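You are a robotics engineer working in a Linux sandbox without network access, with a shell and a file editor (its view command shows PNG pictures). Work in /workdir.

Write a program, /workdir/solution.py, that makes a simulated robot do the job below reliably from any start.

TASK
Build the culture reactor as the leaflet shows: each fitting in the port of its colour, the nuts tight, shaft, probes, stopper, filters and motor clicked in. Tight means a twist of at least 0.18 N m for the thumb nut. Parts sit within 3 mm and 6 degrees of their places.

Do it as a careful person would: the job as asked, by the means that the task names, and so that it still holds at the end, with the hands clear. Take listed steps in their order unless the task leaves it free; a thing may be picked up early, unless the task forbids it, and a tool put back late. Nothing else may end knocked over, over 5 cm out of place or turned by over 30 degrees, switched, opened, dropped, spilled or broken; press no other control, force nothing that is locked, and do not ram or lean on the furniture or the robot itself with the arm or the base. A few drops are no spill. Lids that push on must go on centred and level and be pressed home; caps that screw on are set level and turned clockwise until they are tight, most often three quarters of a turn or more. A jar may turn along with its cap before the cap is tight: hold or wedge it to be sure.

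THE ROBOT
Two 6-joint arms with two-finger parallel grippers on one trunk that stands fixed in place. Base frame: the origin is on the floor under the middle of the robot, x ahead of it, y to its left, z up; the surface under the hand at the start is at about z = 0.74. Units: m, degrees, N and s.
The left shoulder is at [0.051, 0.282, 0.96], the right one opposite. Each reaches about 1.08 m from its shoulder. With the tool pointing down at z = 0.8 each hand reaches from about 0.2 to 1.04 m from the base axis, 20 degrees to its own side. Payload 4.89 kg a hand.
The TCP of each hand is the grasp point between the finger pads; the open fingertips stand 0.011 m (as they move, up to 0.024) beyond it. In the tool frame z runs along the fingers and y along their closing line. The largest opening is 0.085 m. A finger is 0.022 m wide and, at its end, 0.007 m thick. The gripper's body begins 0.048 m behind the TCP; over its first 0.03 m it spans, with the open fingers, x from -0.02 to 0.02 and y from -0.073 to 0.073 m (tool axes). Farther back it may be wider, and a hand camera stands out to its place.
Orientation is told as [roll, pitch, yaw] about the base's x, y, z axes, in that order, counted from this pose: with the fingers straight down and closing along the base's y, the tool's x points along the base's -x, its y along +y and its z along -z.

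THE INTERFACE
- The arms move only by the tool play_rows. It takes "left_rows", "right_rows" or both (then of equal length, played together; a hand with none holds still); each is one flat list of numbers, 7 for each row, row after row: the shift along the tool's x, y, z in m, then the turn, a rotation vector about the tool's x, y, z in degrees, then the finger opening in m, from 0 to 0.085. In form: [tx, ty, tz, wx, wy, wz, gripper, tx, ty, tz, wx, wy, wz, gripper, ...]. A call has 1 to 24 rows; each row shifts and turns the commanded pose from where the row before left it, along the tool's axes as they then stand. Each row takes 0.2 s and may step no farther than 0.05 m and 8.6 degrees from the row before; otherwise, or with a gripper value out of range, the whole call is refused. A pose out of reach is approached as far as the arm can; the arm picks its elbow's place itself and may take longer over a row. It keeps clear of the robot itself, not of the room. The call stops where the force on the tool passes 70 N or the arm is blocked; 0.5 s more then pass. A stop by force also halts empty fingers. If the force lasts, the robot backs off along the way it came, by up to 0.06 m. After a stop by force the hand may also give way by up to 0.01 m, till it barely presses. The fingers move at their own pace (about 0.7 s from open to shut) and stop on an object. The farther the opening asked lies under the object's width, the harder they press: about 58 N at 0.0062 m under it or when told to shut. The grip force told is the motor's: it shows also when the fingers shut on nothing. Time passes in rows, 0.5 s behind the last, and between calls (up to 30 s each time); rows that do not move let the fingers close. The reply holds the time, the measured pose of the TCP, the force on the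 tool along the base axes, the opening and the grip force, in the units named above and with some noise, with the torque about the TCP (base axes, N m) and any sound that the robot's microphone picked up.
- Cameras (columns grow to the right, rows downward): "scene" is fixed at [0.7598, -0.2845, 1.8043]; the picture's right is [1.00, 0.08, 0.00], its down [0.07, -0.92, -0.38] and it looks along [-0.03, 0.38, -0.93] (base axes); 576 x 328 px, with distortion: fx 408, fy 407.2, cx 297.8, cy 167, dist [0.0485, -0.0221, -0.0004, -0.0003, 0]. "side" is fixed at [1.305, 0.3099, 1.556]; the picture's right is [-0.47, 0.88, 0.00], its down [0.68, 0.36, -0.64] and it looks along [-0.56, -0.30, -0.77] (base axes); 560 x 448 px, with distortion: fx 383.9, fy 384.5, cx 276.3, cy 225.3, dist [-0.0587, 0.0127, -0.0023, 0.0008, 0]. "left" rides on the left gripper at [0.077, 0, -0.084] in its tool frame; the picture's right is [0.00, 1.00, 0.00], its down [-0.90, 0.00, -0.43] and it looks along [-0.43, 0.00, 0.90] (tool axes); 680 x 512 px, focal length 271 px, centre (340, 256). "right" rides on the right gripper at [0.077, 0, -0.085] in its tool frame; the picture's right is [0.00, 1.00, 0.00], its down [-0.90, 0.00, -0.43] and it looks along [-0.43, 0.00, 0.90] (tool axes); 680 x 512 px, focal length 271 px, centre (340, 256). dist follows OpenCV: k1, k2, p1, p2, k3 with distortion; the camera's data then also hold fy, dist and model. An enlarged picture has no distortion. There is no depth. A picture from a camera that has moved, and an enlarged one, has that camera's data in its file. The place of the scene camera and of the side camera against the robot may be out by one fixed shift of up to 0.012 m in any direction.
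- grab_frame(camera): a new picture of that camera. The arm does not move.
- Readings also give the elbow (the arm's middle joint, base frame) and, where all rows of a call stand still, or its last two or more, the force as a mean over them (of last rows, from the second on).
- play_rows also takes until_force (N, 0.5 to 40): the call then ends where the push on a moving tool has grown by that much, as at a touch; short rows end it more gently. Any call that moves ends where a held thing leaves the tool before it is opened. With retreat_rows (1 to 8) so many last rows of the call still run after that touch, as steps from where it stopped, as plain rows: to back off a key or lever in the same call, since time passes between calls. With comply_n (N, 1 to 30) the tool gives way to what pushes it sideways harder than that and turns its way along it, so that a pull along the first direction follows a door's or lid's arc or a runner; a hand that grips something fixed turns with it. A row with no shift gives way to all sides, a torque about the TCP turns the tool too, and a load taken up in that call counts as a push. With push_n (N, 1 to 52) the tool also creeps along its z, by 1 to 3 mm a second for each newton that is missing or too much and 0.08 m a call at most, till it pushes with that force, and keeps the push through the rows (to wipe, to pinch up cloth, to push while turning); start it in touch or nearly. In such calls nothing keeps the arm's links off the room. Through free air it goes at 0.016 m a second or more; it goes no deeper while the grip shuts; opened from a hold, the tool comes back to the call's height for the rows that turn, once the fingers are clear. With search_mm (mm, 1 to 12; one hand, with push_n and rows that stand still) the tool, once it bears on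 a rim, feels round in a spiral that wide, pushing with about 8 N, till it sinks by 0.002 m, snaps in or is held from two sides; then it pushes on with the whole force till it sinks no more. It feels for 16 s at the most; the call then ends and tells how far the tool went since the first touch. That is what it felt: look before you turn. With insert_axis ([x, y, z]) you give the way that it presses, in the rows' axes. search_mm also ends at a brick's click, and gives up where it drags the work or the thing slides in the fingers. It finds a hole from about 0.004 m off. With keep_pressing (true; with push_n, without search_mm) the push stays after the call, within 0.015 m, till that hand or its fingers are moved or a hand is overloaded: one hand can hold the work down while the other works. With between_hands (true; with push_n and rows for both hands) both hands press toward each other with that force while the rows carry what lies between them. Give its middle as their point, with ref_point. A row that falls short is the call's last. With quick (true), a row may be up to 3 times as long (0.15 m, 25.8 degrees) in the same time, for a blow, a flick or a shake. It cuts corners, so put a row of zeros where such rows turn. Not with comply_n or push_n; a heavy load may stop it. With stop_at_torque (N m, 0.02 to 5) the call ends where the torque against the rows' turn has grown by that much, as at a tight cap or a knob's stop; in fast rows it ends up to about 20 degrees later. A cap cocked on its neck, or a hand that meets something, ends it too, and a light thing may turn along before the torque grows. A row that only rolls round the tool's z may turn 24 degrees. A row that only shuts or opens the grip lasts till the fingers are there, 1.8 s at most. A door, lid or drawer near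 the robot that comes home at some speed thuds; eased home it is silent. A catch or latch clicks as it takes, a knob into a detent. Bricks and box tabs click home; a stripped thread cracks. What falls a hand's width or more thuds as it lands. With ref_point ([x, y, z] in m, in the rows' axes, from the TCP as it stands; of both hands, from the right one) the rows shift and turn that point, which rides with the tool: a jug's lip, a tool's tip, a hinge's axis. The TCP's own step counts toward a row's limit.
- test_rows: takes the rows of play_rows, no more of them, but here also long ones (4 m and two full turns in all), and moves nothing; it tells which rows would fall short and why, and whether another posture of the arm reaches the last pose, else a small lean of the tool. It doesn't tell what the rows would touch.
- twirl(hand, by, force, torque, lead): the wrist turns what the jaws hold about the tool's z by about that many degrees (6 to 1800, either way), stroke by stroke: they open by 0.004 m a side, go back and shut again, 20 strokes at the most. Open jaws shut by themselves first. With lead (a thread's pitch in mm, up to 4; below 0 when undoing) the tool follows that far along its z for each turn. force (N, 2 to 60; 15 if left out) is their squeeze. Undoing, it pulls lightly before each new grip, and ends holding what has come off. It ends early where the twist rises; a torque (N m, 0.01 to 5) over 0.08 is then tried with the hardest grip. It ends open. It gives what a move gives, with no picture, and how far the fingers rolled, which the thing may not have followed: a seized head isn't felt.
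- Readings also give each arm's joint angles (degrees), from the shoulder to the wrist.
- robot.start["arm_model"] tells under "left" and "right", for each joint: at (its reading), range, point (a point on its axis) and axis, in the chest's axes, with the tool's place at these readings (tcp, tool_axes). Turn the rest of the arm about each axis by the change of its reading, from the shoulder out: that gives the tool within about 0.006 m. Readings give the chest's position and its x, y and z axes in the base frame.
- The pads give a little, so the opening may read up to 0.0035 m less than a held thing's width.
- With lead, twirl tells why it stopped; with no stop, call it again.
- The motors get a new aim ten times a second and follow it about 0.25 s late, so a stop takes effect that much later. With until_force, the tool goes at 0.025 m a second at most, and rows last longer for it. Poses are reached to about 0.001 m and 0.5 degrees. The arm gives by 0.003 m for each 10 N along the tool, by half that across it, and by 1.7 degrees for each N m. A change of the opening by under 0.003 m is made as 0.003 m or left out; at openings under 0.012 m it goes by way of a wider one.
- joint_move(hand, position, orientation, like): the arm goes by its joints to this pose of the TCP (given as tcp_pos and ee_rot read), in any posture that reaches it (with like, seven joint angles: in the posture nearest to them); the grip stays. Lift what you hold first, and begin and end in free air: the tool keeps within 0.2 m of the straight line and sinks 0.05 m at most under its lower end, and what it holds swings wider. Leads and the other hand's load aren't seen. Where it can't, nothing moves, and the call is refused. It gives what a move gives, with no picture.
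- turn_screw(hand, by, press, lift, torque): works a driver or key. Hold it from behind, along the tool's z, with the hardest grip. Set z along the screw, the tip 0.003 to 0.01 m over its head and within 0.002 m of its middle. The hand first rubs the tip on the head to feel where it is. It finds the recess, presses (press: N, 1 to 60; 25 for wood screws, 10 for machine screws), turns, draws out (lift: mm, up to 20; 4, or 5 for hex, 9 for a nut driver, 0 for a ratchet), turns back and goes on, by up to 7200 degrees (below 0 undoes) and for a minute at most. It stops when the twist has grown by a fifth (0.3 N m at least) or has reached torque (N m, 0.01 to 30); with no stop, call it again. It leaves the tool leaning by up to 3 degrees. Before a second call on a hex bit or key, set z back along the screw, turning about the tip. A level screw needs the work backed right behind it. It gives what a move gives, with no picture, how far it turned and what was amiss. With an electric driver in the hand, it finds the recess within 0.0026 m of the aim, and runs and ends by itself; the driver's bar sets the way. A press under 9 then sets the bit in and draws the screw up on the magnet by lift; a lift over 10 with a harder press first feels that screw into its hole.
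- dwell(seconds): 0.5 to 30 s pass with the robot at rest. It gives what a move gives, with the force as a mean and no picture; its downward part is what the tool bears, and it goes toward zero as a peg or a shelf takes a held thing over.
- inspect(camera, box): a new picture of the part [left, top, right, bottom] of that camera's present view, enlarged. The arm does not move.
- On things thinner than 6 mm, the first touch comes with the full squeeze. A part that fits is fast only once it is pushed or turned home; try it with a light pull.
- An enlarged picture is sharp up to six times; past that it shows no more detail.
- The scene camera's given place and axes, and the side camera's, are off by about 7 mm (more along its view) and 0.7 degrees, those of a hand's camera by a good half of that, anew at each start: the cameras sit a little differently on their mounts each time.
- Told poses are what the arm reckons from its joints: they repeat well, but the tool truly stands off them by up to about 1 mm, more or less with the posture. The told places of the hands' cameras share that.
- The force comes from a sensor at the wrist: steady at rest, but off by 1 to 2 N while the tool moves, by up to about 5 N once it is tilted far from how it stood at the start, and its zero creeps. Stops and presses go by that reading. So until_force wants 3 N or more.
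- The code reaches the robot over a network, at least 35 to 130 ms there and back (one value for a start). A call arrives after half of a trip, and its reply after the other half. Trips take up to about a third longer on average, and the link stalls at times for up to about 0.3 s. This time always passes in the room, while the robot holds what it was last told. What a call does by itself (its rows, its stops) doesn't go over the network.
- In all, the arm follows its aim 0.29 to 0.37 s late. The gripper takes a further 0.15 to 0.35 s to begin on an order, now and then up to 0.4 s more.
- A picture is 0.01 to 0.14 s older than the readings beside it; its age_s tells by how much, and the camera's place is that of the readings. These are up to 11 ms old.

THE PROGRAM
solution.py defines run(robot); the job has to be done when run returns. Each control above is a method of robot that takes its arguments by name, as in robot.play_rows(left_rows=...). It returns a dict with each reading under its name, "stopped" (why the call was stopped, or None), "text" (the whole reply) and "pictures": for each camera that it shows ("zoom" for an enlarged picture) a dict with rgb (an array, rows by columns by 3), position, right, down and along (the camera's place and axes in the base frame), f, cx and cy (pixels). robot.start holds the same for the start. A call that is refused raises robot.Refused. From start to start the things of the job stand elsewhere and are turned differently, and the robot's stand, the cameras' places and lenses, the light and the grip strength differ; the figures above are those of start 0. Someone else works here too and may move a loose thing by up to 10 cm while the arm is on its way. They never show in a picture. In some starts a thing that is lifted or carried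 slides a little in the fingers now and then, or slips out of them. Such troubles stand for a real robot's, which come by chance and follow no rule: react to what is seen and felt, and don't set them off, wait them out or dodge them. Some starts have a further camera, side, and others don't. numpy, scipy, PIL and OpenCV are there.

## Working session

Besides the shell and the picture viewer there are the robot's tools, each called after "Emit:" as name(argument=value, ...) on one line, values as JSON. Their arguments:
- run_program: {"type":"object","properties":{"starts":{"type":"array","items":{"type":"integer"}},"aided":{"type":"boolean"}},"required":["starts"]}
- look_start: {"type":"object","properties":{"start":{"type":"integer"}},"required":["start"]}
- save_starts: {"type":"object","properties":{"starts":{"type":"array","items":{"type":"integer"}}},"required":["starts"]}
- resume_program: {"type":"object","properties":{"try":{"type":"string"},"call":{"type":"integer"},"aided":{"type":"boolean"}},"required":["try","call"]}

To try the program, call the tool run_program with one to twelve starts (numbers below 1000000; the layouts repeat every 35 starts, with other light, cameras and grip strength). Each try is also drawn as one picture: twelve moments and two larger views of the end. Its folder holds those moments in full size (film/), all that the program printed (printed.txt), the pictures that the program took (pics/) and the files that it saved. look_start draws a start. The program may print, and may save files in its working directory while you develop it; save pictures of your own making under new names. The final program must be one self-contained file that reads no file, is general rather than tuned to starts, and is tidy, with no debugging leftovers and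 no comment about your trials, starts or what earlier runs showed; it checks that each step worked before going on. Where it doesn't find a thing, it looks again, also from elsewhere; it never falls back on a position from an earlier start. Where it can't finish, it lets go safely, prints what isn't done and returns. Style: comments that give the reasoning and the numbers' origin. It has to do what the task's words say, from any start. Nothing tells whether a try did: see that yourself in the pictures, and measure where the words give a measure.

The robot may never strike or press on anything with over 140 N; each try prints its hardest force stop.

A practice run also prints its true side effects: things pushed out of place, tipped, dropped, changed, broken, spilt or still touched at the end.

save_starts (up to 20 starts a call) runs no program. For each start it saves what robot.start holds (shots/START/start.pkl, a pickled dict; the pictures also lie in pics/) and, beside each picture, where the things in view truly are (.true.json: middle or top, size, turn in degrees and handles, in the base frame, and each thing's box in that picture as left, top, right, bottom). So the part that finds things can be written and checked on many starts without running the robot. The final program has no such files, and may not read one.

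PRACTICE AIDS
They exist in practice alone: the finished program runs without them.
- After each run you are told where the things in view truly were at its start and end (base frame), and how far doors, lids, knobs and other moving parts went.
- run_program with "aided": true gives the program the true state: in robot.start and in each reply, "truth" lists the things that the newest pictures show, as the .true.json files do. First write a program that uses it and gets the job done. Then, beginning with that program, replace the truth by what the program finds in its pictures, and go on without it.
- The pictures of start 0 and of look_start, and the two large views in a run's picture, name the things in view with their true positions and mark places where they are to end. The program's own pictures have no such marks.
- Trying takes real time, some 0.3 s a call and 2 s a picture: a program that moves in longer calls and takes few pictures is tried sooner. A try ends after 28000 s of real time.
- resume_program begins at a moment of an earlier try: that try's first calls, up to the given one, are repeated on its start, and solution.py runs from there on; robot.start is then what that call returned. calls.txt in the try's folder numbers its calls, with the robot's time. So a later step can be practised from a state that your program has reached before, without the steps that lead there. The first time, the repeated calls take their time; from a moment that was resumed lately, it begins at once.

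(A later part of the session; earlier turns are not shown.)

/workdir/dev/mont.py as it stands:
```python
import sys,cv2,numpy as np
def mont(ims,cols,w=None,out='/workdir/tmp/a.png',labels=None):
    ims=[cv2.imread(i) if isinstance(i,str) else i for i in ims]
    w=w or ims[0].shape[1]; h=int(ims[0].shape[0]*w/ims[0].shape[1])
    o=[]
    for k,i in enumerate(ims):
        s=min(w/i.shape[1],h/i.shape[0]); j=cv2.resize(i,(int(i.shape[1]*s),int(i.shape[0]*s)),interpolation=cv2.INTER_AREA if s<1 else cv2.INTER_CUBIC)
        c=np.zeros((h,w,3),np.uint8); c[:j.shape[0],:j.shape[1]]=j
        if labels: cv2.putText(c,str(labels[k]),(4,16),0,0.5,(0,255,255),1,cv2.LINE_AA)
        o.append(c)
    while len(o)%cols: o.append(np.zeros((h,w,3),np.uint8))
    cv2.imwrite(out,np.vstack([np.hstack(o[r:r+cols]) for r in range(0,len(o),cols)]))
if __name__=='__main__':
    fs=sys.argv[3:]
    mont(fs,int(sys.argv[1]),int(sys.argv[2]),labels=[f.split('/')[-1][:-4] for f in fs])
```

```bash
cd /workdir/dev; cat p7_job.py; cat devrun.py dv.py rep.sh t7.py
```

```text
from p6_hand import *


# ---------------------------------------------------------------- the whole job

# Points of the bench that the left hand looks at, with its yaw and lean; the right hand's are mirrored.
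SURVEY = ((0.62, 0.38, 0, -8), (0.98, 0.36, 0, 14), (0.92, 0.10, -30, 14), (0.68, 0.08, -90, -8),
          (0.42, 0.08, -150, -8), (0.40, 0.30, -150, -8))
NEAR = 0.805  # from this distance to the base's middle, the arm works all three studs with the fingers down
ATTEMPTS = 7
CLICKS = ('stirrer shaft', 'blanking stopper', 'temperature probe', 'oxygen probe', 'acidity probe', 'filter', 'motor')
FITTINGS = {'blanking stopper': ('black', 14), 'temperature probe': ('yellow', 60), 'oxygen probe': ('blue', 70),
            'acidity probe': ('red', 70), 'vent condenser': ('orange', 40), 'air pipe': ('green', 75)}  # port, stem

# The leaflet's steps: the part, what it goes on, and its Seat. The lower rings are let go early,
# where the palm is still clear of the shaft's top, and slide down the rest.
STEPS = [('stirrer shaft', 'base', (0, 0, BEARING_FLOOR), 18, 0),
         ('steel impeller', 'stirrer shaft', (0, 0, 18), 103, 26),
         ('spacer sleeve', 'stirrer shaft', (0, 0, 37), 84, 14),
         ('plastic impeller', 'stirrer shaft', (0, 0, 57), 64, 0),
         ('head plate', 'base', (0, 0, VESSEL_TOP), 38, 0),
         *[('thumb nut', 'base', (*round_about(STUD_CIRCLE, a), VESSEL_TOP + PLATE_TOP), 16, 6) for a in STUD_ANGLES],
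         ('drive coupling', 'stirrer shaft', (0, 0, 107), 14, 0),
         *[(name, 'head plate', (*round_about(PORT_CIRCLE, PORTS[port]), COLLAR_TOP - stem), stem, 0)
           for name, (port, stem) in FITTINGS.items()],
         ('filter', 'vent condenser', (0, 0, 77), 9, 0),
         ('filter', 'air pipe', (0, 0, 112), 9, 0),
         ('motor', 'head plate', (0, 0, PLATE_TOP), 36, 0)]


class Job:
    def __init__(self, robot):
        self.robot, self.world = robot, World()
        self.hands = [Hand(robot, side, self.world) for side in ('left', 'right')]
        self.base, self.builder = self.world.one('base'), None
        self.ready = False  # whether the base is within reach and measured
        self.surveys, self.fitted = 0, []

    def use(self, hand):
        """Only one hand is over the bench at a time."""
        for other in self.hands:
            if other is not hand:
                other.park()
        return hand

    def on_bench(self):
        """The small parts that lie about."""
        return [t for t in self.world.things if t.kind and not t.carrier and t.name not in BIG
                and not any(hand.held is t for hand in self.hands)]

    # ---- finding things

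    def survey(self):
        """Pictures of the whole bench from 0.48 m above it, each time from somewhat different places."""
        views, aside = [], 0.06 * heading(135 * self.surveys) * (self.surveys > 0)
        self.surveys += 1
        for hand in sorted(self.hands, key=lambda hand: hand is (self.builder or self.hands[0])):
            for x, y, yaw, lean in SURVEY:
                point = aside + (x, y * hand.sign, TABLE)
                T = viewpoint(point, yaw * hand.sign, lean, 8, 0.48 / math.cos(math.radians(lean + 8)))
                if hand.linkage.reaches(T):
                    self.use(hand).go(T, grip=OPEN)
                    hand.move(still=1)
                    views.append(hand.picture([140, 0, 540, 301]))  # the part that is clear of the fingers
        return views

    def find_lost(self):
        for again in range(3):
            if not any(thing.lost for thing in self.world.things):
                break
            self.ready &= not self.base.lost
            if again:  # one part may have been taken for another
                for thing in self.on_bench():
                    thing.lost = True
            views = self.survey()
            find_big_things(views, self.world)
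            find_small_parts(views, self.world, usual=self.surveys == 1)
            log('survey', [(t.name[:5], mm(t.middle[:2])) for t in self.world.things[1:] if t.name in BIG], 'LOST' * any(t.lost for t in self.world.things), [t.name for t in self.world.things if t.lost], views)  # dev

    def take_stock(self):
        for hand in self.hands:
            hand.rise(CRUISE + 0.01 - hand.aim[2, 3])
        self.find_lost()
        rack = self.world.one('rack')
        self.builder = min(self.hands, key=lambda hand: max(flat_distance(self.base.middle, hand.linkage.foot),
                                                            flat_distance(rack.middle, hand.linkage.foot) - 0.06))

    def measure_base(self, yaws):
        """Measures the base; from several sides, also how the camera sits on its mount."""
        hand, (seen, others) = self.use(self.builder), self.world.whole(self.base)
        top = apply(seen.T, (0, 0, VESSEL_TOP * MM))
        outward = bearing(top - hand.linkage.foot)
        views = [hand.peer(self.base, top, 0.1, distance, outward + yaw, slant)
                 for yaw, (distance, slant) in zip(yaws, itertools.cycle([(0.19, 25), (0.28, 10)]))]
        seen.T = best_poses(seen, spins(seen.T, range(-12, 13, 2)), views, others, shift_grid(0.015, 1.5 * MM), 1.5 * MM)[0]
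        if agreement(seen, views, others, tolerance=1.5 * MM)[0][0] < PRESENT:
            hand.miss(self.base, 'the base is not where it was')
        arms = [hand] if len(views) > 2 else []
        refine({seen: freedom(3 * MM, yaw=2)}, views, others, (2 * MM, *FINE, 0.3 * MM), arms)
        log('base', mm(seen.T[:3, 3]), '%.2f' % bearing(seen.T[:, 0]), dm(self.base.T, seen.T), 'agree %.2f %.2f' % (agreement(seen, views, others)[0][0], agreement(seen, views, others, tolerance=1.5 * MM)[0][0]), dm(np.eye(4), hand.camera_fix), *[(seen, v) for v in views])  # dev
        hand.calibrated |= bool(arms)
        self.world.move(self.base, seen.T)

    # ---- making room

    def free_spots(self, thing, ignore=()):
        """Places on the bench within reach of the building arm, the roomiest first."""
        foot, radius = self.builder.linkage.foot, thing.shape.ball[1]
        grid = np.mgrid[0.3:1:0.015, -0.5:0.6:0.015].reshape(2, -1).T
        bench = self.world.bench.astype(np.float32)
        grid = grid[[0.4 < flat_distance(p, foot) < 0.89 and cv2.pointPolygonTest(bench, p, True) > radius + 0.01 for p in grid]]
        skins = [apply(t.T, t.shape.skin[::3])[:, :2] for t in self.world.apart_from(thing, *ignore)]
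        room = KDTree(np.concatenate(skins)).query(grid)[0] - radius
        merit = np.minimum(room, 0.09) - 0.05 * np.linalg.norm(grid - self.base.middle[:2], axis=1)
        spots = []
        for k in np.argsort(-merit):
            if room[k] > 0.006 and all(flat_distance(grid[k], spot) > 0.05 for spot in spots):
                spots.append(grid[k])
        return spots[:16]

    def relocation(self, thing, suits, spots, stand):
        """A hand, a grasp and a seat on one of the spots that suits; with `stand`, the part ends on its end."""
        kind = thing.kind
        rest = np.eye(4) if stand or upright(thing) else min(kind.rests, key=lambda T: abs(T[2, 2]))
        takes = {}
        for hand in self.hands:  # with the fingers as nearly straight down as may be
            takes[hand] = sorted(hand.takes(thing), key=lambda grasp: (thing.T @ grasp)[2, 2])[:None if stand else 6]
        for spot, hand in itertools.product(spots, sorted(self.hands, key=lambda hand: hand is not self.builder)):
            frames = np.array([standing(*spot, yaw=yaw) @ rest for yaw in ALL_ROUND])
            tried = set()
            for grasp in takes[hand]:
                for frame in hand.stances(frames, grasp, kind.width + RELEASE, HOVER, thing):
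                    way = round(bearing(frame[:3, 1]) / 20) if kind.keyed or rest[2, 2] < 0.5 else 0
                    if way not in tried and suits(frame):
                        return hand, grasp, Seat(None, frame)
                    tried.add(way)
        return None

    def relocate(self, thing, suits, spots=None, stand=False):
        """Sets the part down on a free spot in a pose that suits, if there is a way to."""
        view = None
        for _ in range(3):  # the plan is made again once the hand that is to take the part has measured it
            found = self.relocation(thing, suits, spots or self.free_spots(thing), stand)
            if not found:
                return False
            hand, grasp, seat = found
            if view and view.arm is hand:
                break
            view = self.use(hand).examine(thing)
        log('relocate', thing.name, hand.side, mm(seat.T[:2, 3]), 'lean %.0f' % angle(-grasp[:3, 2], UP))  # dev
        hand.pick(thing, grasp, view)
        hand.release(seat, hand.place(seat))
        return True

    def put_down(self, hand):
        """Puts the held part back in the rack or on a free spot, in any way that its grasp allows."""
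        thing = hand.held
        seats = [Seat(self.world.one('rack'), rack_place(thing.name), RACK_TOP - RACK_FLOOR)] if thing.name in RACK else []
        seats += [Seat(None, standing(*spot, yaw=yaw) @ rest)
                  for rest in thing.kind.rests for spot in self.free_spots(thing) for yaw in range(0, 360, 45)]
        seat = next((seat for seat in seats if hand.puts(thing, inverse(hand.hold), seat) is not None), None)
        if seat is None:
            raise Trouble(f'there is nowhere to put the {thing.name} down')
        log('put down', thing.name, mm(seat.T[:3, 3]))  # dev
        self.use(hand).release(seat, hand.place(seat))

    def clear_away(self, things, points):
        """Moves the things to where they are well away from all the points."""
        tree = KDTree(points[:, :2])
        for thing in things:
            if not self.relocate(thing, lambda T: tree.query(apply(T, thing.shape.skin)[:, :2])[0].min() > 0.04):
                raise Trouble(f'the {thing.name} cannot be moved out of the way')

    def make_room(self, thing, suits):
        """Clears the spot with the fewest small parts on it, of those to which the part could then be moved."""
        small = [t for t in self.on_bench() if t is not thing]
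        everything, radius = self.world.things, thing.shape.ball[1]

        def blockers(spot):
            return [t for t in small if flat_distance(t.middle, spot) < radius + t.shape.ball[1] + 0.01]
        for spot in sorted(self.free_spots(thing, small), key=lambda spot: len(blockers(spot))):
            self.world.things = self.world.apart_from(*blockers(spot))
            found = self.relocation(thing, suits, [spot], False)
            self.world.things = everything
            if found:
                self.clear_away(blockers(spot), shift_grid(radius, 0.01) + (*spot, 0))
                return self.relocate(thing, suits, [spot])
        return False

    def could(self, thing, seat, steepest):
        """A test of whether the building hand could take the part to the seat from a given pose."""
        def test(T):
            before, thing.T = thing.T, T
            grasp = self.builder.plan(thing, seat, steepest)
            thing.T = before
            return grasp is not None
        return test

    def draw_base_near(self):
        """Finds the shortest slide that brings the base within reach, clears its way and slides it."""
        base, foot, options = self.base, self.builder.linkage.foot, []
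        if flat_distance(base.middle, foot) < NEAR + 0.012 or self.world.one('head plate').carrier:
            return
        things = [t for t in self.world.apart_from(base) if not t.carrier]
        skins = [apply(inverse(base.T), apply(t.T, t.shape.skin[::3]))[:, :2] for t in things]
        for shift in shift_grid(0.22, 0.01):
            if NEAR - 0.04 < flat_distance(base.middle + shift, foot) < NEAR:
                way = np.linspace(0.2, 1, 5)[:, None, None] * (shift @ base.T[:3, :3])[:2]
                blockers = [t for t, skin in zip(things, skins) if within(skin - way, base.shape.box[:, :2], 0.012).any()]
                if all(t.kind for t in blockers):
                    options.append((np.linalg.norm(shift) + 0.05 * len(blockers), shift, blockers))
        if not options:
            raise Trouble('there is no room to bring the base within reach')
        _, shift, blockers = min(options, key=lambda option: option[0])
        log('draw', mm(shift), [t.name for t in blockers])  # dev
        self.clear_away(blockers, np.concatenate([apply(base.T, base.shape.skin) + k * shift for k in (0.5, 1)]))
        self.measure_base([0])
        self.builder.drag(base, shift)

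    # ---- building

    def fetch(self, thing, seat):
        """Gets the part into the building hand, in a grasp that serves for the seat."""
        hand = self.builder
        direct = self.could(thing, seat, thing.kind.lean)
        for _ in range(4):
            if direct(thing.T):
                view = self.use(hand).examine(thing)
                grasp = hand.plan(thing, seat, thing.kind.lean)
                if grasp is not None:
                    log('pick', thing.name, 'lean %.0f' % angle(-grasp[:3, 2], UP), mm(grasp[:3, 3]))  # dev
                    return hand.pick(thing, grasp, view)
            if upright(thing) or thing.kind.lean:
                moved = self.relocate(thing, direct) or self.make_room(thing, direct)
            else:  # it has to be stood on its end, and may have to be turned round for that first
                stand = Seat(None, standing(*self.free_spots(thing)[0]))
                moved = self.relocate(thing, direct, stand=True) or self.relocate(thing, self.could(thing, stand, 60))
            if not moved:
                break
        raise Trouble(f'there is no way to bring the {thing.name} to its place')

    def fit_in(self, thing, seat):
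        """Takes the step up from wherever it stands: the part loose, in the hand, or in its seat."""
        hand = self.builder
        if thing.carrier is not seat.host:
            if hand.held is not thing:
                self.fetch(thing, seat)
            spin = self.use(hand).place(seat)
            if thing.name in CLICKS and not hand.clicked() and angle(hand.aim[:3, 2], -UP) < 8:
                hand.push(28)  # with much more it would slide in the fingers
                log('  push', hand.force, hand.heard)  # dev
            hand.release(seat, spin)
        if thing.name in CLICKS and not hand.clicked():
            self.use(hand).press(thing)
        if thing.name == 'thumb nut':
            self.use(hand).tighten(thing)
        self.use(hand).confirm(thing, seat)
        if thing.name in CLICKS and not hand.clicked():
            raise Trouble(f'the {thing.name} did not click')
        self.fitted.append(thing)

    def choose(self, name):
        """The part of that name to go on with: one already under way, else the nearest."""
        parts = [t for t in self.world.named(name) if t not in self.fitted and not t.lost]
        if not parts:
            raise Trouble(f'the {name} cannot be found')
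        return min(parts, key=lambda t: (t is not self.builder.held, t not in self.world.laden(self.base),
                                         flat_distance(t.middle, self.builder.linkage.foot)))

    def step(self, name, host, at, depth, short):
        seat = Seat(self.world.one(host), pose(np.array(at) * MM), depth, short)
        for attempt in range(ATTEMPTS):
            try:
                if attempt:
                    self.find_lost()
                for hand in self.hands:  # a part in the hand gets one more try as it is held
                    if hand.held and (hand is not self.builder or hand.held.name != name or attempt % 2 == 0):
                        self.put_down(hand)
                if not self.ready or attempt == 3:
                    self.draw_base_near()
                    self.measure_base([0, 80, 150, -150, -80])
                    self.ready = True
                return self.fit_in(self.choose(name), seat)
            except (Trouble, self.robot.Refused) as trouble:
                print(f'{name}, attempt {attempt + 1}: {trouble}')
                log('TROUBLE', trouble)  # dev
        raise Trouble(f'the {name} could not be fitted')

    def stages(self):
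        return [self.take_stock, *[functools.partial(self.step, *step) for step in STEPS]]
"""dev wrapper: log to file, overlays, checkpoints"""
import faulthandler, os, pickle, sys, time, traceback, glob, resource
import p1_kin
from p7_job import *
from dv import overlay, pack
cv2.setNumThreads(1); np.set_printoptions(precision=2, suppress=True)
class Counted:
    truth = []
    def __init__(s, robot, n=0): s.r, s.n, s.start, s.Refused, s.t = robot, n, robot.start, robot.Refused, robot.start.get('t', 0)
    def __getattr__(s, name):
        f = getattr(s.r, name)
        def call(**k):
            s.n += 1; r = f(**k); s.t = r.get('t', s.t); s.truth = r.get('truth') or s.truth
            h = [l for l in r.get('text', '').split('\n') if 'heard' in l]
            if h: p1_kin.log('    ', *h)
            return r
        return call
def fresh(job):
    for t in job.world.things:
        if t.name in KINDS: t.kind = KINDS[t.name]; t.shape = t.kind.shape
        if t.name == 'base': t.shape = base_shape()
def main(robot, limit=4000, resume=None, last=99, after=None):
    faulthandler.dump_traceback_later(limit, exit=True)
    tag = os.path.basename(os.getcwd()); d = '/workdir/log/%s' % tag; os.makedirs(d, exist_ok=True); f = open(d + '/log.txt', 'w'); R = Counted(robot); count = [0]
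    def write(*a):
        out = []
        for x in a:
            if isinstance(x, tuple) and len(x) == 2 and isinstance(x[1], View):
                count[0] += 1; out.append('#%d' % count[0])
                c = [t for t in R.truth if t['name'].endswith(x[0].name)]
                if c and x is a[-1]:
                    part = job.world.one(x[0].name); mid = apply(x[0].T, part.shape.ball[0])
                    t = min(c, key=lambda t: np.linalg.norm(t['centre'] - mid)); out.append('true-seen %s tilt %s' % (mm(t['centre'] - mid), t['tilt']))
                im = overlay(x[1], [x[0]], [t for t in job.world.things if t.name != x[0].name]); cv2.imwrite('%s/%03d.jpg' % (d, count[0]), im, [1, 85])
                pickle.dump((a[0], x[0].name, x[0].T, pack(x[1]), state(), R.truth), open('%s/v%03d.pkl' % (d, count[0]), 'wb'))
            elif isinstance(x, list) and x and isinstance(x[0], View):
                pickle.dump(([pack(v) for v in x], state()), open('%s/sv%d.pkl' % (d, job.surveys), 'wb'))
            else: out.append(str(x))
        print('%d/%.0fs' % (R.n, R.t), *out, file=f, flush=True)
    def state(): return [(t.name, t.T, t.lost, t.carrier and job.world.things.index(t.carrier)) for t in job.world.things]
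    def attach(r):
        job.robot = r
        for h in job.hands: h.robot = r
    p1_kin.LOG[:] = [write]; first = 0
    if resume:
        job, first, R.n = pickle.load(open('/workdir/log/%s.pkl' % resume, 'rb')); fresh(job); attach(R)
    else: job = Job(R)
    try:
        for k, stage in list(enumerate(job.stages()))[first:last + 1]:
            write('== stage', k, getattr(stage, 'args', [''])[0], 'cpu %.0f' % time.process_time()); stage()
            attach(None); pickle.dump((job, k + 1, R.n), open('%s/%d.pkl' % (d, k + 1), 'wb')); attach(R)
        if after: after(job, R)
        if last == 99: job.builder.park(); write('DONE')
    except Exception: write(traceback.format_exc()[-900:])
    write('end cpu %.0f mem %d' % (time.process_time(), resource.getrusage(0).ru_maxrss / 1024))
"""offline helpers"""
import pickle, time, sys
from p5_survey import *
from mont import mont
from tr import truth
class FA:
    def __init__(s, side): s.side = side; s.camera_fix = np.eye(4); s.opening = .085; s.at = np.eye(4); s.calibrated = False
def mkview(l, arm):
    arm.at, arm.opening = l['at'], l['opening']; T = l['told']
    return View(dict(position=T[:3, 3], right=T[:3, 0], down=T[:3, 1], along=T[:3, 2], f=l['f'], cx=l['centre'][0], cy=l['centre'][1], rgb=cv2.imdecode(l['jpg'], 1)), arm)
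def load(s):
    arms = {k: FA(k) for k in ('left', 'right')}
    return [mkview(l, arms[l['side']]) for l in pickle.load(open('/workdir/data/sv_%d.pkl' % s, 'rb'))], arms
def overlay(v, things, others=(), k=1, gap=None):
    im = cv2.resize(np.ascontiguousarray(v.rgb[:, :, ::-1]), None, fx=k, fy=k, interpolation=cv2.INTER_CUBIC)
    for t in things:
        for u in v.outline(t, [o for o in [*things, *others] if o is not t], gap or 7 * v.pixel(t.middle) / k)[1]:
            cv2.circle(im, tuple(np.round(((u + .5) * k - .5) * 16).astype(int).tolist()), 10, (255, 0, 255), -1, cv2.LINE_AA, 4)
    return im
def fixtxt(a): return '%s mm %s deg' % (np.round(a.camera_fix[:3, 3] * 1e3, 1), np.round(Rotation.from_matrix(a.camera_fix[:3, :3]).as_rotvec(degrees=True), 2))
def pack(v): return dict(side=v.arm.side, told=v.told, f=v.f, centre=v.centre, jpg=cv2.imencode('.jpg', v.rgb, [1, 96])[1], at=v.hand.T, opening=v.arm.opening if v.hand.shape is hand_shape(round(v.arm.opening / MM)) else .085, fix=v.arm.camera_fix)
def restore(state):
    w = World()
    for t, (n, T, lost, c) in zip(w.things, state): t.T, t.lost, t.carrier = T, lost, None if c is None else w.things[c]
    return w
def replay(tag, k):
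    what, name, T, l, state, tr = pickle.load(open('/workdir/log/%s/v%03d.pkl' % (tag, k), 'rb')); a = FA(l['side']); a.camera_fix = l['fix']
    return name, T, mkview(l, a), restore(state), tr
#!/bin/bash
# short report of the tries with this number
for d in /workdir/log/$1*; do echo "--- $(basename $d): $(grep '== stage' $d/log.txt | tail -1 | cut -c1-50) | $(tail -1 $d/log.txt)"; grep -E "TROUBLE|SEARCH|LOST|put down|Error|DONE|heard: [^s]|^p4_arm" $d/log.txt | cut -c1-${2:-150}; done
"""offline planning check on a saved survey: which parts can go in directly, which need relocation"""
import os; os.environ['OMP_NUM_THREADS'] = os.environ['OPENBLAS_NUM_THREADS'] = '1'
from dv import *
from p7_job import *
import p1_kin, builtins, io, contextlib
from fake import Fake
cv2.setNumThreads(1)
def stock(s):
    job = Job(Fake(s)); w = job.world
    try: state, w.bench = pickle.load(open('/workdir/data/s_%d.pkl' % s, 'rb'))
    except FileNotFoundError:
        V, arms = load(s); find_big_things(V, w); find_small_parts(V, w, True)
        state = [(t.name, t.T, t.lost, t.carrier and w.things.index(t.carrier)) for t in w.things]; pickle.dump((state, w.bench), open('/workdir/data/s_%d.pkl' % s, 'wb'))
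    for t, (n, T, lost, c) in zip(w.things, state): t.T, t.lost, t.carrier = T, lost, None if c is None else w.things[c]
    return job
class Blank:
    def __init__(s, arm): s.arm = arm
def dry(job):
    H = Hand
    H.picture = lambda s, box: Blank(s); H.fit = lambda s, *a: 1; H.study_hold = lambda s: None; H.sight = lambda s, seat: None; H.confirm = lambda s, *a: None; H.clicked = lambda s: s.heard == 'x'
    def mb(s, yaws):
        h, b = s.use(s.builder), s.base; top = b.T[:3, 3] + .11 * UP
        for k, y in enumerate(yaws): h.peer(b, top, .1, (.19, .28)[k % 2], bearing(top - h.linkage.foot) + y, (25, 10)[k % 2])
    Job.measure_base = mb; Job.find_lost = lambda s: None
    pick, press = H.pick, H.press
    def pk(s, t, g, v): s.robot.width = t.kind.width; return pick(s, t, g, v)
    def pr(s, t): press(s, t); s.heard = 'x'
    if not hasattr(H, 'patched'): H.pick = pk; H.press = pr; H.patched = 1
    with contextlib.redirect_stdout(io.StringIO()):
        for st in job.stages(): st()
        job.builder.park()
if __name__ == '__main__':
    import p7_job; p7_job.ATTEMPTS = 2
    for s in map(int, sys.argv[1:]):
        job = stock(s); out = [t.name + ' LOST' for t in job.world.things if t.lost]; t0 = time.process_time()
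        p1_kin.LOG[:] = [lambda *a: out.append(' '.join(map(str, (a[1][:5], a[2][5:]) if a[0] == 'pick' else ('MOVE', a[1][:5], a[2][0], a[4][5:]) if a[0] == 'relocate' else a))) if a[0] in ('relocate', 'draw', 'TROUBLE') or a[0] == 'pick' and a[2] != 'lean 0' else None]
        try: dry(job)
        except Trouble as e: out.append('FAIL ' + str(e))
        print(s, job.builder.side, 'cpu %.0f rows %d' % (time.process_time() - t0, job.builder.robot.n), ' | '.join(out), flush=True)
```

```bash
cd /workdir/dev; cat p5_survey.py
```

```text
from p4_arm import *


# ---------------------------------------------------------------- finding things on the bench

class Plan:
    """Several pictures laid over each other as seen from above. Only what lies at the chosen height coincides."""
    CELL = 3 * MM

    def __init__(self, views, low=(0.15, -0.65), high=(1.4, 0.7)):
        self.views, self.low = views, np.array(low[:2])
        self.size = tuple(int(n) for n in (np.array(high[:2]) - self.low) / self.CELL)
        self.chromas, self.layers = [view.chroma() for view in views], {}

    def laid(self, images, z):
        """The images, one for each view, on the level z, and where each of them reaches."""
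        maps, masks = [], []
        for view, image in zip(self.views, images):
            lens = np.array([[view.f, 0, view.centre[0]], [0, view.f, view.centre[1]], [0, 0, 1]])
            level = np.array([[self.CELL, 0, self.low[0]], [0, self.CELL, self.low[1]], [0, 0, z], [0, 0, 1]])
            H = lens @ inverse(view.T)[:3] @ level
            ahead = np.add.outer(H[2, 1] * np.arange(self.size[1]), H[2, 0] * np.arange(self.size[0])) + H[2, 2] > 0
            both = cv2.warpPerspective(np.dstack([image, np.ones(image.shape[:2], np.float32)]), H, self.size,
                                       flags=cv2.INTER_LINEAR | cv2.WARP_INVERSE_MAP)
            maps.append(both[..., :-1])
            masks.append((both[..., -1:] > 0.99) & ahead[..., None])
        return np.array(maps), np.array(masks)

    def mean(self, images, z):
        maps, masks = self.laid(images, z)
        return (maps * masks).sum(0) / np.maximum(masks.sum(0), min(2, len(maps))).astype(np.float32)

    def colour(self, name, z):
        """How much each place looks like that colour; 'bench' is any bluish, 'other' any other colour."""
        if (name, z) not in self.layers:
            if name in COLOURS:
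                images = [np.exp(-((c - np.float32(COLOURS[name])) ** 2).sum(2) / 0.18) for c in self.chromas]
            else:
                blues = [c[..., 1] - c[..., 0] for c in self.chromas]  # the bench fills over a quarter of the pictures
                least = np.percentile([blue[::8, ::8] for blue in blues], 80) - 0.15
                images = [((blue > least) == (name == 'bench')).astype(np.float32) for blue in blues]
            self.layers[name, z] = self.mean([cv2.GaussianBlur(i, (0, 0), 1.5) for i in images], z)[..., 0]
        return self.layers[name, z]

    def grain(self, z):
        """As View.grain, for edges that lie on that level."""
        if z not in self.layers:
            maps, masks = self.laid([view.blurred(0.9) for view in self.views], z)
            total, count = 0, 0
            for image, mask in zip(maps, masks):
                mask = cv2.erode(mask.astype(np.uint8), np.ones((3, 3)))[..., None]
                total, count = total + edge_grain(image, 0.05) * mask, count + mask
            self.layers[z] = cv2.GaussianBlur(total / np.maximum(count, 2).astype(np.float32), (0, 0), 0.7)
        return self.layers[z]

    def cell(self, point):
        return (np.asarray(point)[..., :2] - self.low) / self.CELL

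    def point(self, cell):
        return np.asarray(cell) * self.CELL + self.low

    def hunt(self, marks, yaws, allowed):
        """The best place and turn for a pattern. `marks(yaw)` lists its (map, offset, weight)."""
        x, y, w, h = cv2.boundingRect(allowed.astype(np.uint8))
        best = -np.inf, None
        for yaw in yaws:
            score = np.zeros((h, w), np.float32)
            for layer, offset, weight in marks(yaw):
                middle = np.array([x + (w - 1) / 2, y + (h - 1) / 2]) + np.round(offset[:2] / self.CELL)
                cv2.scaleAdd(cv2.getRectSubPix(layer, (w, h), middle), weight, score, score)
            _, top, _, (u, v) = cv2.minMaxLoc(score, allowed[y:y + h, x:x + w].astype(np.uint8))
            if top > best[0]:
                best = top, standing(*self.point((x + u, y + v)), yaw=yaw)
        return best[1]

    def hunt_colours(self, spots, yaws, allowed):
        def marks(yaw):
            return [(self.colour(colour, round(TABLE + p[2], 3)), turn(UP, yaw) @ p, 1 / len(spots)) for p, colour in spots]
        return self.hunt(marks, yaws, allowed)

    def hunt_outline(self, corners, z, yaws, allowed):
        """As above, for a polygon of edges on one level."""
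        grain = cv2.split(self.grain(z))
        sides = list(zip(corners, np.roll(corners, -1, 0)))
        points = [(a + (b - a) * k, bearing(b - a) + 90) for a, b in sides
                  for k in np.linspace(0.1, 0.9, round(np.linalg.norm(b - a) / 0.012))]

        def marks(yaw):
            return [(grain[k], turn(UP, yaw)[:2, :2] @ p, heading(2 * (normal + yaw))[k] / len(points))
                    for p, normal in points for k in (0, 1)]
        return self.hunt(marks, yaws, allowed)

    def area(self, polygon, grown=0.0):
        mask = np.zeros(self.size[::-1], np.uint8)
        cv2.fillConvexPoly(mask, cv2.convexHull(np.round(self.cell(polygon)).astype(np.int32)), 1)
        if grown > 0:
            return cv2.distanceTransform(1 - mask, cv2.DIST_L2, 3) * self.CELL <= grown
        return cv2.distanceTransform(mask, cv2.DIST_L2, 3) * self.CELL > -grown

    def bench(self):
        """The corners of the rectangle round the large bluish patches."""
        blue = cv2.morphologyEx((self.colour('bench', TABLE) > 0.6).astype(np.uint8), cv2.MORPH_OPEN, np.ones((7, 7)))
        patches, _ = cv2.findContours(blue, cv2.RETR_EXTERNAL, cv2.CHAIN_APPROX_SIMPLE)
        least = max(map(cv2.contourArea, patches)) / 12
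        return self.point(cv2.boxPoints(cv2.minAreaRect(np.concatenate([p for p in patches if cv2.contourArea(p) > least]))))

    def clutter(self, known, allowed):
        """Places with edges that the known things do not account for, strongest first."""
        images = []
        for view in self.views:
            free = np.ones(view.rgb.shape[:2], np.uint8)
            hand = [apply(view.hand.T, piece) for piece in view.hand.shape.pieces]
            for points in hand + [apply(thing.T, thing.shape.skin) for thing in known]:
                points = points[apply(inverse(view.T), points)[:, 2] > 0.03]
                if len(points):
                    cv2.fillConvexPoly(free, cv2.convexHull(view.project(points).astype(np.int32)), 0)
            free = cv2.erode(free, np.ones((11, 11))).astype(np.float32)
            detail = ((view.blurred(0.6) - view.blurred(2.4)) ** 2).sum(2)  # shadows are too soft to show in this
            images.append(np.dstack([free * detail / (detail + 0.1 + 10 * np.median(detail[::4, ::4])), free]))
        maps, masks = self.laid([cv2.GaussianBlur(image, (0, 0), 1.2) for image in images], TABLE + 0.012)
        edges, seen = cv2.split(cv2.GaussianBlur((maps * masks).sum(0), (0, 0), 8 * MM / self.CELL))
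        density = edges / np.maximum(seen, min(1.5, len(maps)))
        floor = np.median(density[allowed & (seen > 0.5)]) if (allowed & (seen > 0.5)).any() else 0
        peaks = (density == cv2.dilate(density, np.ones((11, 11)))) & (density > floor + 0.2) & allowed
        v, u = np.nonzero(peaks)
        order = np.argsort(-density[v, u])
        return [self.point((u[k], v[k])) for k in order]


BIG = ('base', 'head plate', 'rack', 'leaflet', 'holder')


def rectangle(length, width):
    return np.array([(-1, -1), (1, -1), (1, 1), (-1, 1)]) * [length / 2, width / 2]


def leaflet_spots():
    """Paper along the sheet's lower edge, bench before it and beside its ends."""
    along = np.linspace(-0.2, 0.2, 11)
    spots = [((x, 0.008, 0), 'other') for x in along] + [((x, -0.008, 0), 'bench') for x in along]
    for x, y in itertools.product((-1, 1), (0.02, 0.06, 0.1, 0.14)):
        spots += [((x * 0.2, y, 0), 'other'), ((x * 0.22, y, 0), 'bench')]
    return [(np.array(p), colour) for p, colour in spots]


def find_big_things(views, world):
    """Looks for the large things that are lost, with all that they carry."""
    plan = Plan(views)
    if world.bench is None:
        world.bench = plan.bench()
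    side = bearing(world.bench[1] - world.bench[0])
    squarely = [side + quarter + skew for quarter in (0, 90, 180, 270) for skew in (-6, -3, 0, 3, 6)]
    free, found = plan.area(world.bench, -0.03), {}
    # Each is hunted by what stands out most, then turned and shifted till its outline fits.
    for name in sorted(BIG, key=lambda name: world.one(name).lost):
        thing = world.one(name)
        if thing.carrier:
            continue
        whole, others = world.whole(thing)
        if thing.lost:
            spots = [spot for spot in whole.shape.spots if spot[1] != 'black']
            if name == 'leaflet':
                T, yaws, reach = plan.hunt_colours(leaflet_spots(), squarely, free), (-1.5, 0, 1.5), 12 * MM
            elif len(spots) < 12:
                low, high = thing.shape.box
                T = plan.hunt_outline(rectangle(*(high - low)[:2]), TABLE + high[2], range(0, 180, 4), free)
                yaws, reach = (-2, 0, 2, 178, 180, 182), 6 * MM
            else:
                T = plan.hunt_colours(spots, range(0, 360, 6), free)
                yaws, reach = (range(0, 360, 5), 2 * MM) if name == 'base' else ((-4, 0, 4), 6 * MM)
            near = [view for view in views if view.inside(view.project(apply(T, whole.shape.ball[0])))]
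            others = [t for t in others if not t.lost]
            whole.T = best_poses(whole, spins(T, yaws), near, others, shift_grid(reach, 2 * MM), 2 * MM)[0]
            world.move(thing, whole.T)
            found[thing], thing.lost = whole, False
        free[plan.area(apply(whole.T, whole.shape.skin), 0.01)] = False
    arms = list({view.arm for view in views if not view.arm.calibrated})
    reaches = (6 * MM, 4 * MM, 2.5 * MM, 1.5 * MM, 1 * MM)
    refine({whole: freedom(5 * MM, yaw=3) for whole in found.values()}, views, [], reaches, arms)
    for thing, whole in found.items():
        world.move(thing, whole.T)


def resting_poses(kind, usual=True, step=15):
    """The part's poses on the bench at the origin: as the kit is laid out, or any way it may fall."""
    poses = []
    for rest in kind.rests:
        tilt = angle(rest[:3, 2], UP)
        if not usual or abs(tilt - kind.tilt) < 5:
            period = 360 if 5 < tilt < 175 else kind.period or step
            poses += [standing(0, 0, yaw=yaw) @ rest for yaw in range(0, period, step)]
    return poses


def nearest_views(views, point, others, count):
    """The views that show the point best."""
    def shows(view):
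        return view.inside(view.project(point), 0.025 / view.pixel(point)) and view.unhidden(point[None], others)[0]
    return sorted(filter(shows, views), key=lambda view: angle(view.T[:3, 3] - point, UP))[:count]


def fit_part(name, poses, views, others, reach):
    """The part in the best of the poses, shifted by up to `reach`, and how much speaks for it: the length of
    its outline, times what its agreement has over that of a wrong part on the same spot."""
    model, trials = Thing(name, KINDS[name].shape, poses[0]), []
    for T in best_poses(model, poses, views, others, shift_grid(reach, 1.5 * MM), 1.2 * MM)[:len(poses) // 8 + 1]:
        thing = model.moved(T)
        refine({thing: freedom(2 * MM, yaw=6)}, views, others, (2 * MM, 1 * MM))
        score, length = agreement(thing, views, others, tolerance=0.6 * MM)
        trials.append((thing, (score[0] - 0.25) * math.sqrt(length)))
    return max(trials, key=lambda trial: trial[1])


def find_small_parts(views, world, usual):
    """Looks for the small parts that are lost: on the bench, in the holder and where they last were. Those that
    fit best are taken first, so that the hub of an impeller is not taken for the sleeve."""
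    wanted = [t for t in world.things if t.lost]
    known, plan, trials = [t for t in world.things[1:] if not t.lost], Plan(views), []

    def attempt(name, poses, point, reach, carrier=None):
        thing, gain = fit_part(name, poses, nearest_views(views, point, known, 3), known, reach)
        trials.append((gain, thing, carrier))
    for point in plan.clutter(known, plan.area(world.bench, -0.012))[:30]:
        for name in {t.name for t in wanted}:
            poses = [shifted(T, (*point, 0)) for T in resting_poses(KINDS[name], usual)]
            attempt(name, poses, np.array([*point, TABLE + 0.012]), max(16 * MM, KINDS[name].length / 2))
    for thing in wanted:
        attempt(thing.name, [thing.T], thing.middle + thing.shape.ball[1] * UP, 3 * MM, thing.carrier)
    if any(t.name == 'filter' for t in wanted):
        for x, _ in HOLDER_HOLES:
            T = world.one('holder').T @ pose(np.array([x, 0, HOLDER_TOP - 10]) * MM)  # on its cone, 10 mm from its end
            attempt('filter', [T], T[:3, 3] + 0.03 * UP, 3 * MM, world.one('holder'))
    found = []
    for gain, seen, carrier in sorted(trials, key=lambda trial: -trial[0]):
        thing = next((t for t in wanted if t.lost and t.name == seen.name), None)
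        apart = all(other.shape.distance(apply(inverse(other.T), seen.middle[None]), 0.01)[0] > 8 * MM for other in found)
        if gain > 0.03 and thing and apart:
            thing.T, thing.carrier, thing.lost = seen.T, carrier, False
            found.append(thing)
            log('  found', thing.name, mm(thing.middle), 'tilt %.0f gain %.3f' % (angle(thing.T[:3, 2], UP), gain))  # dev
```

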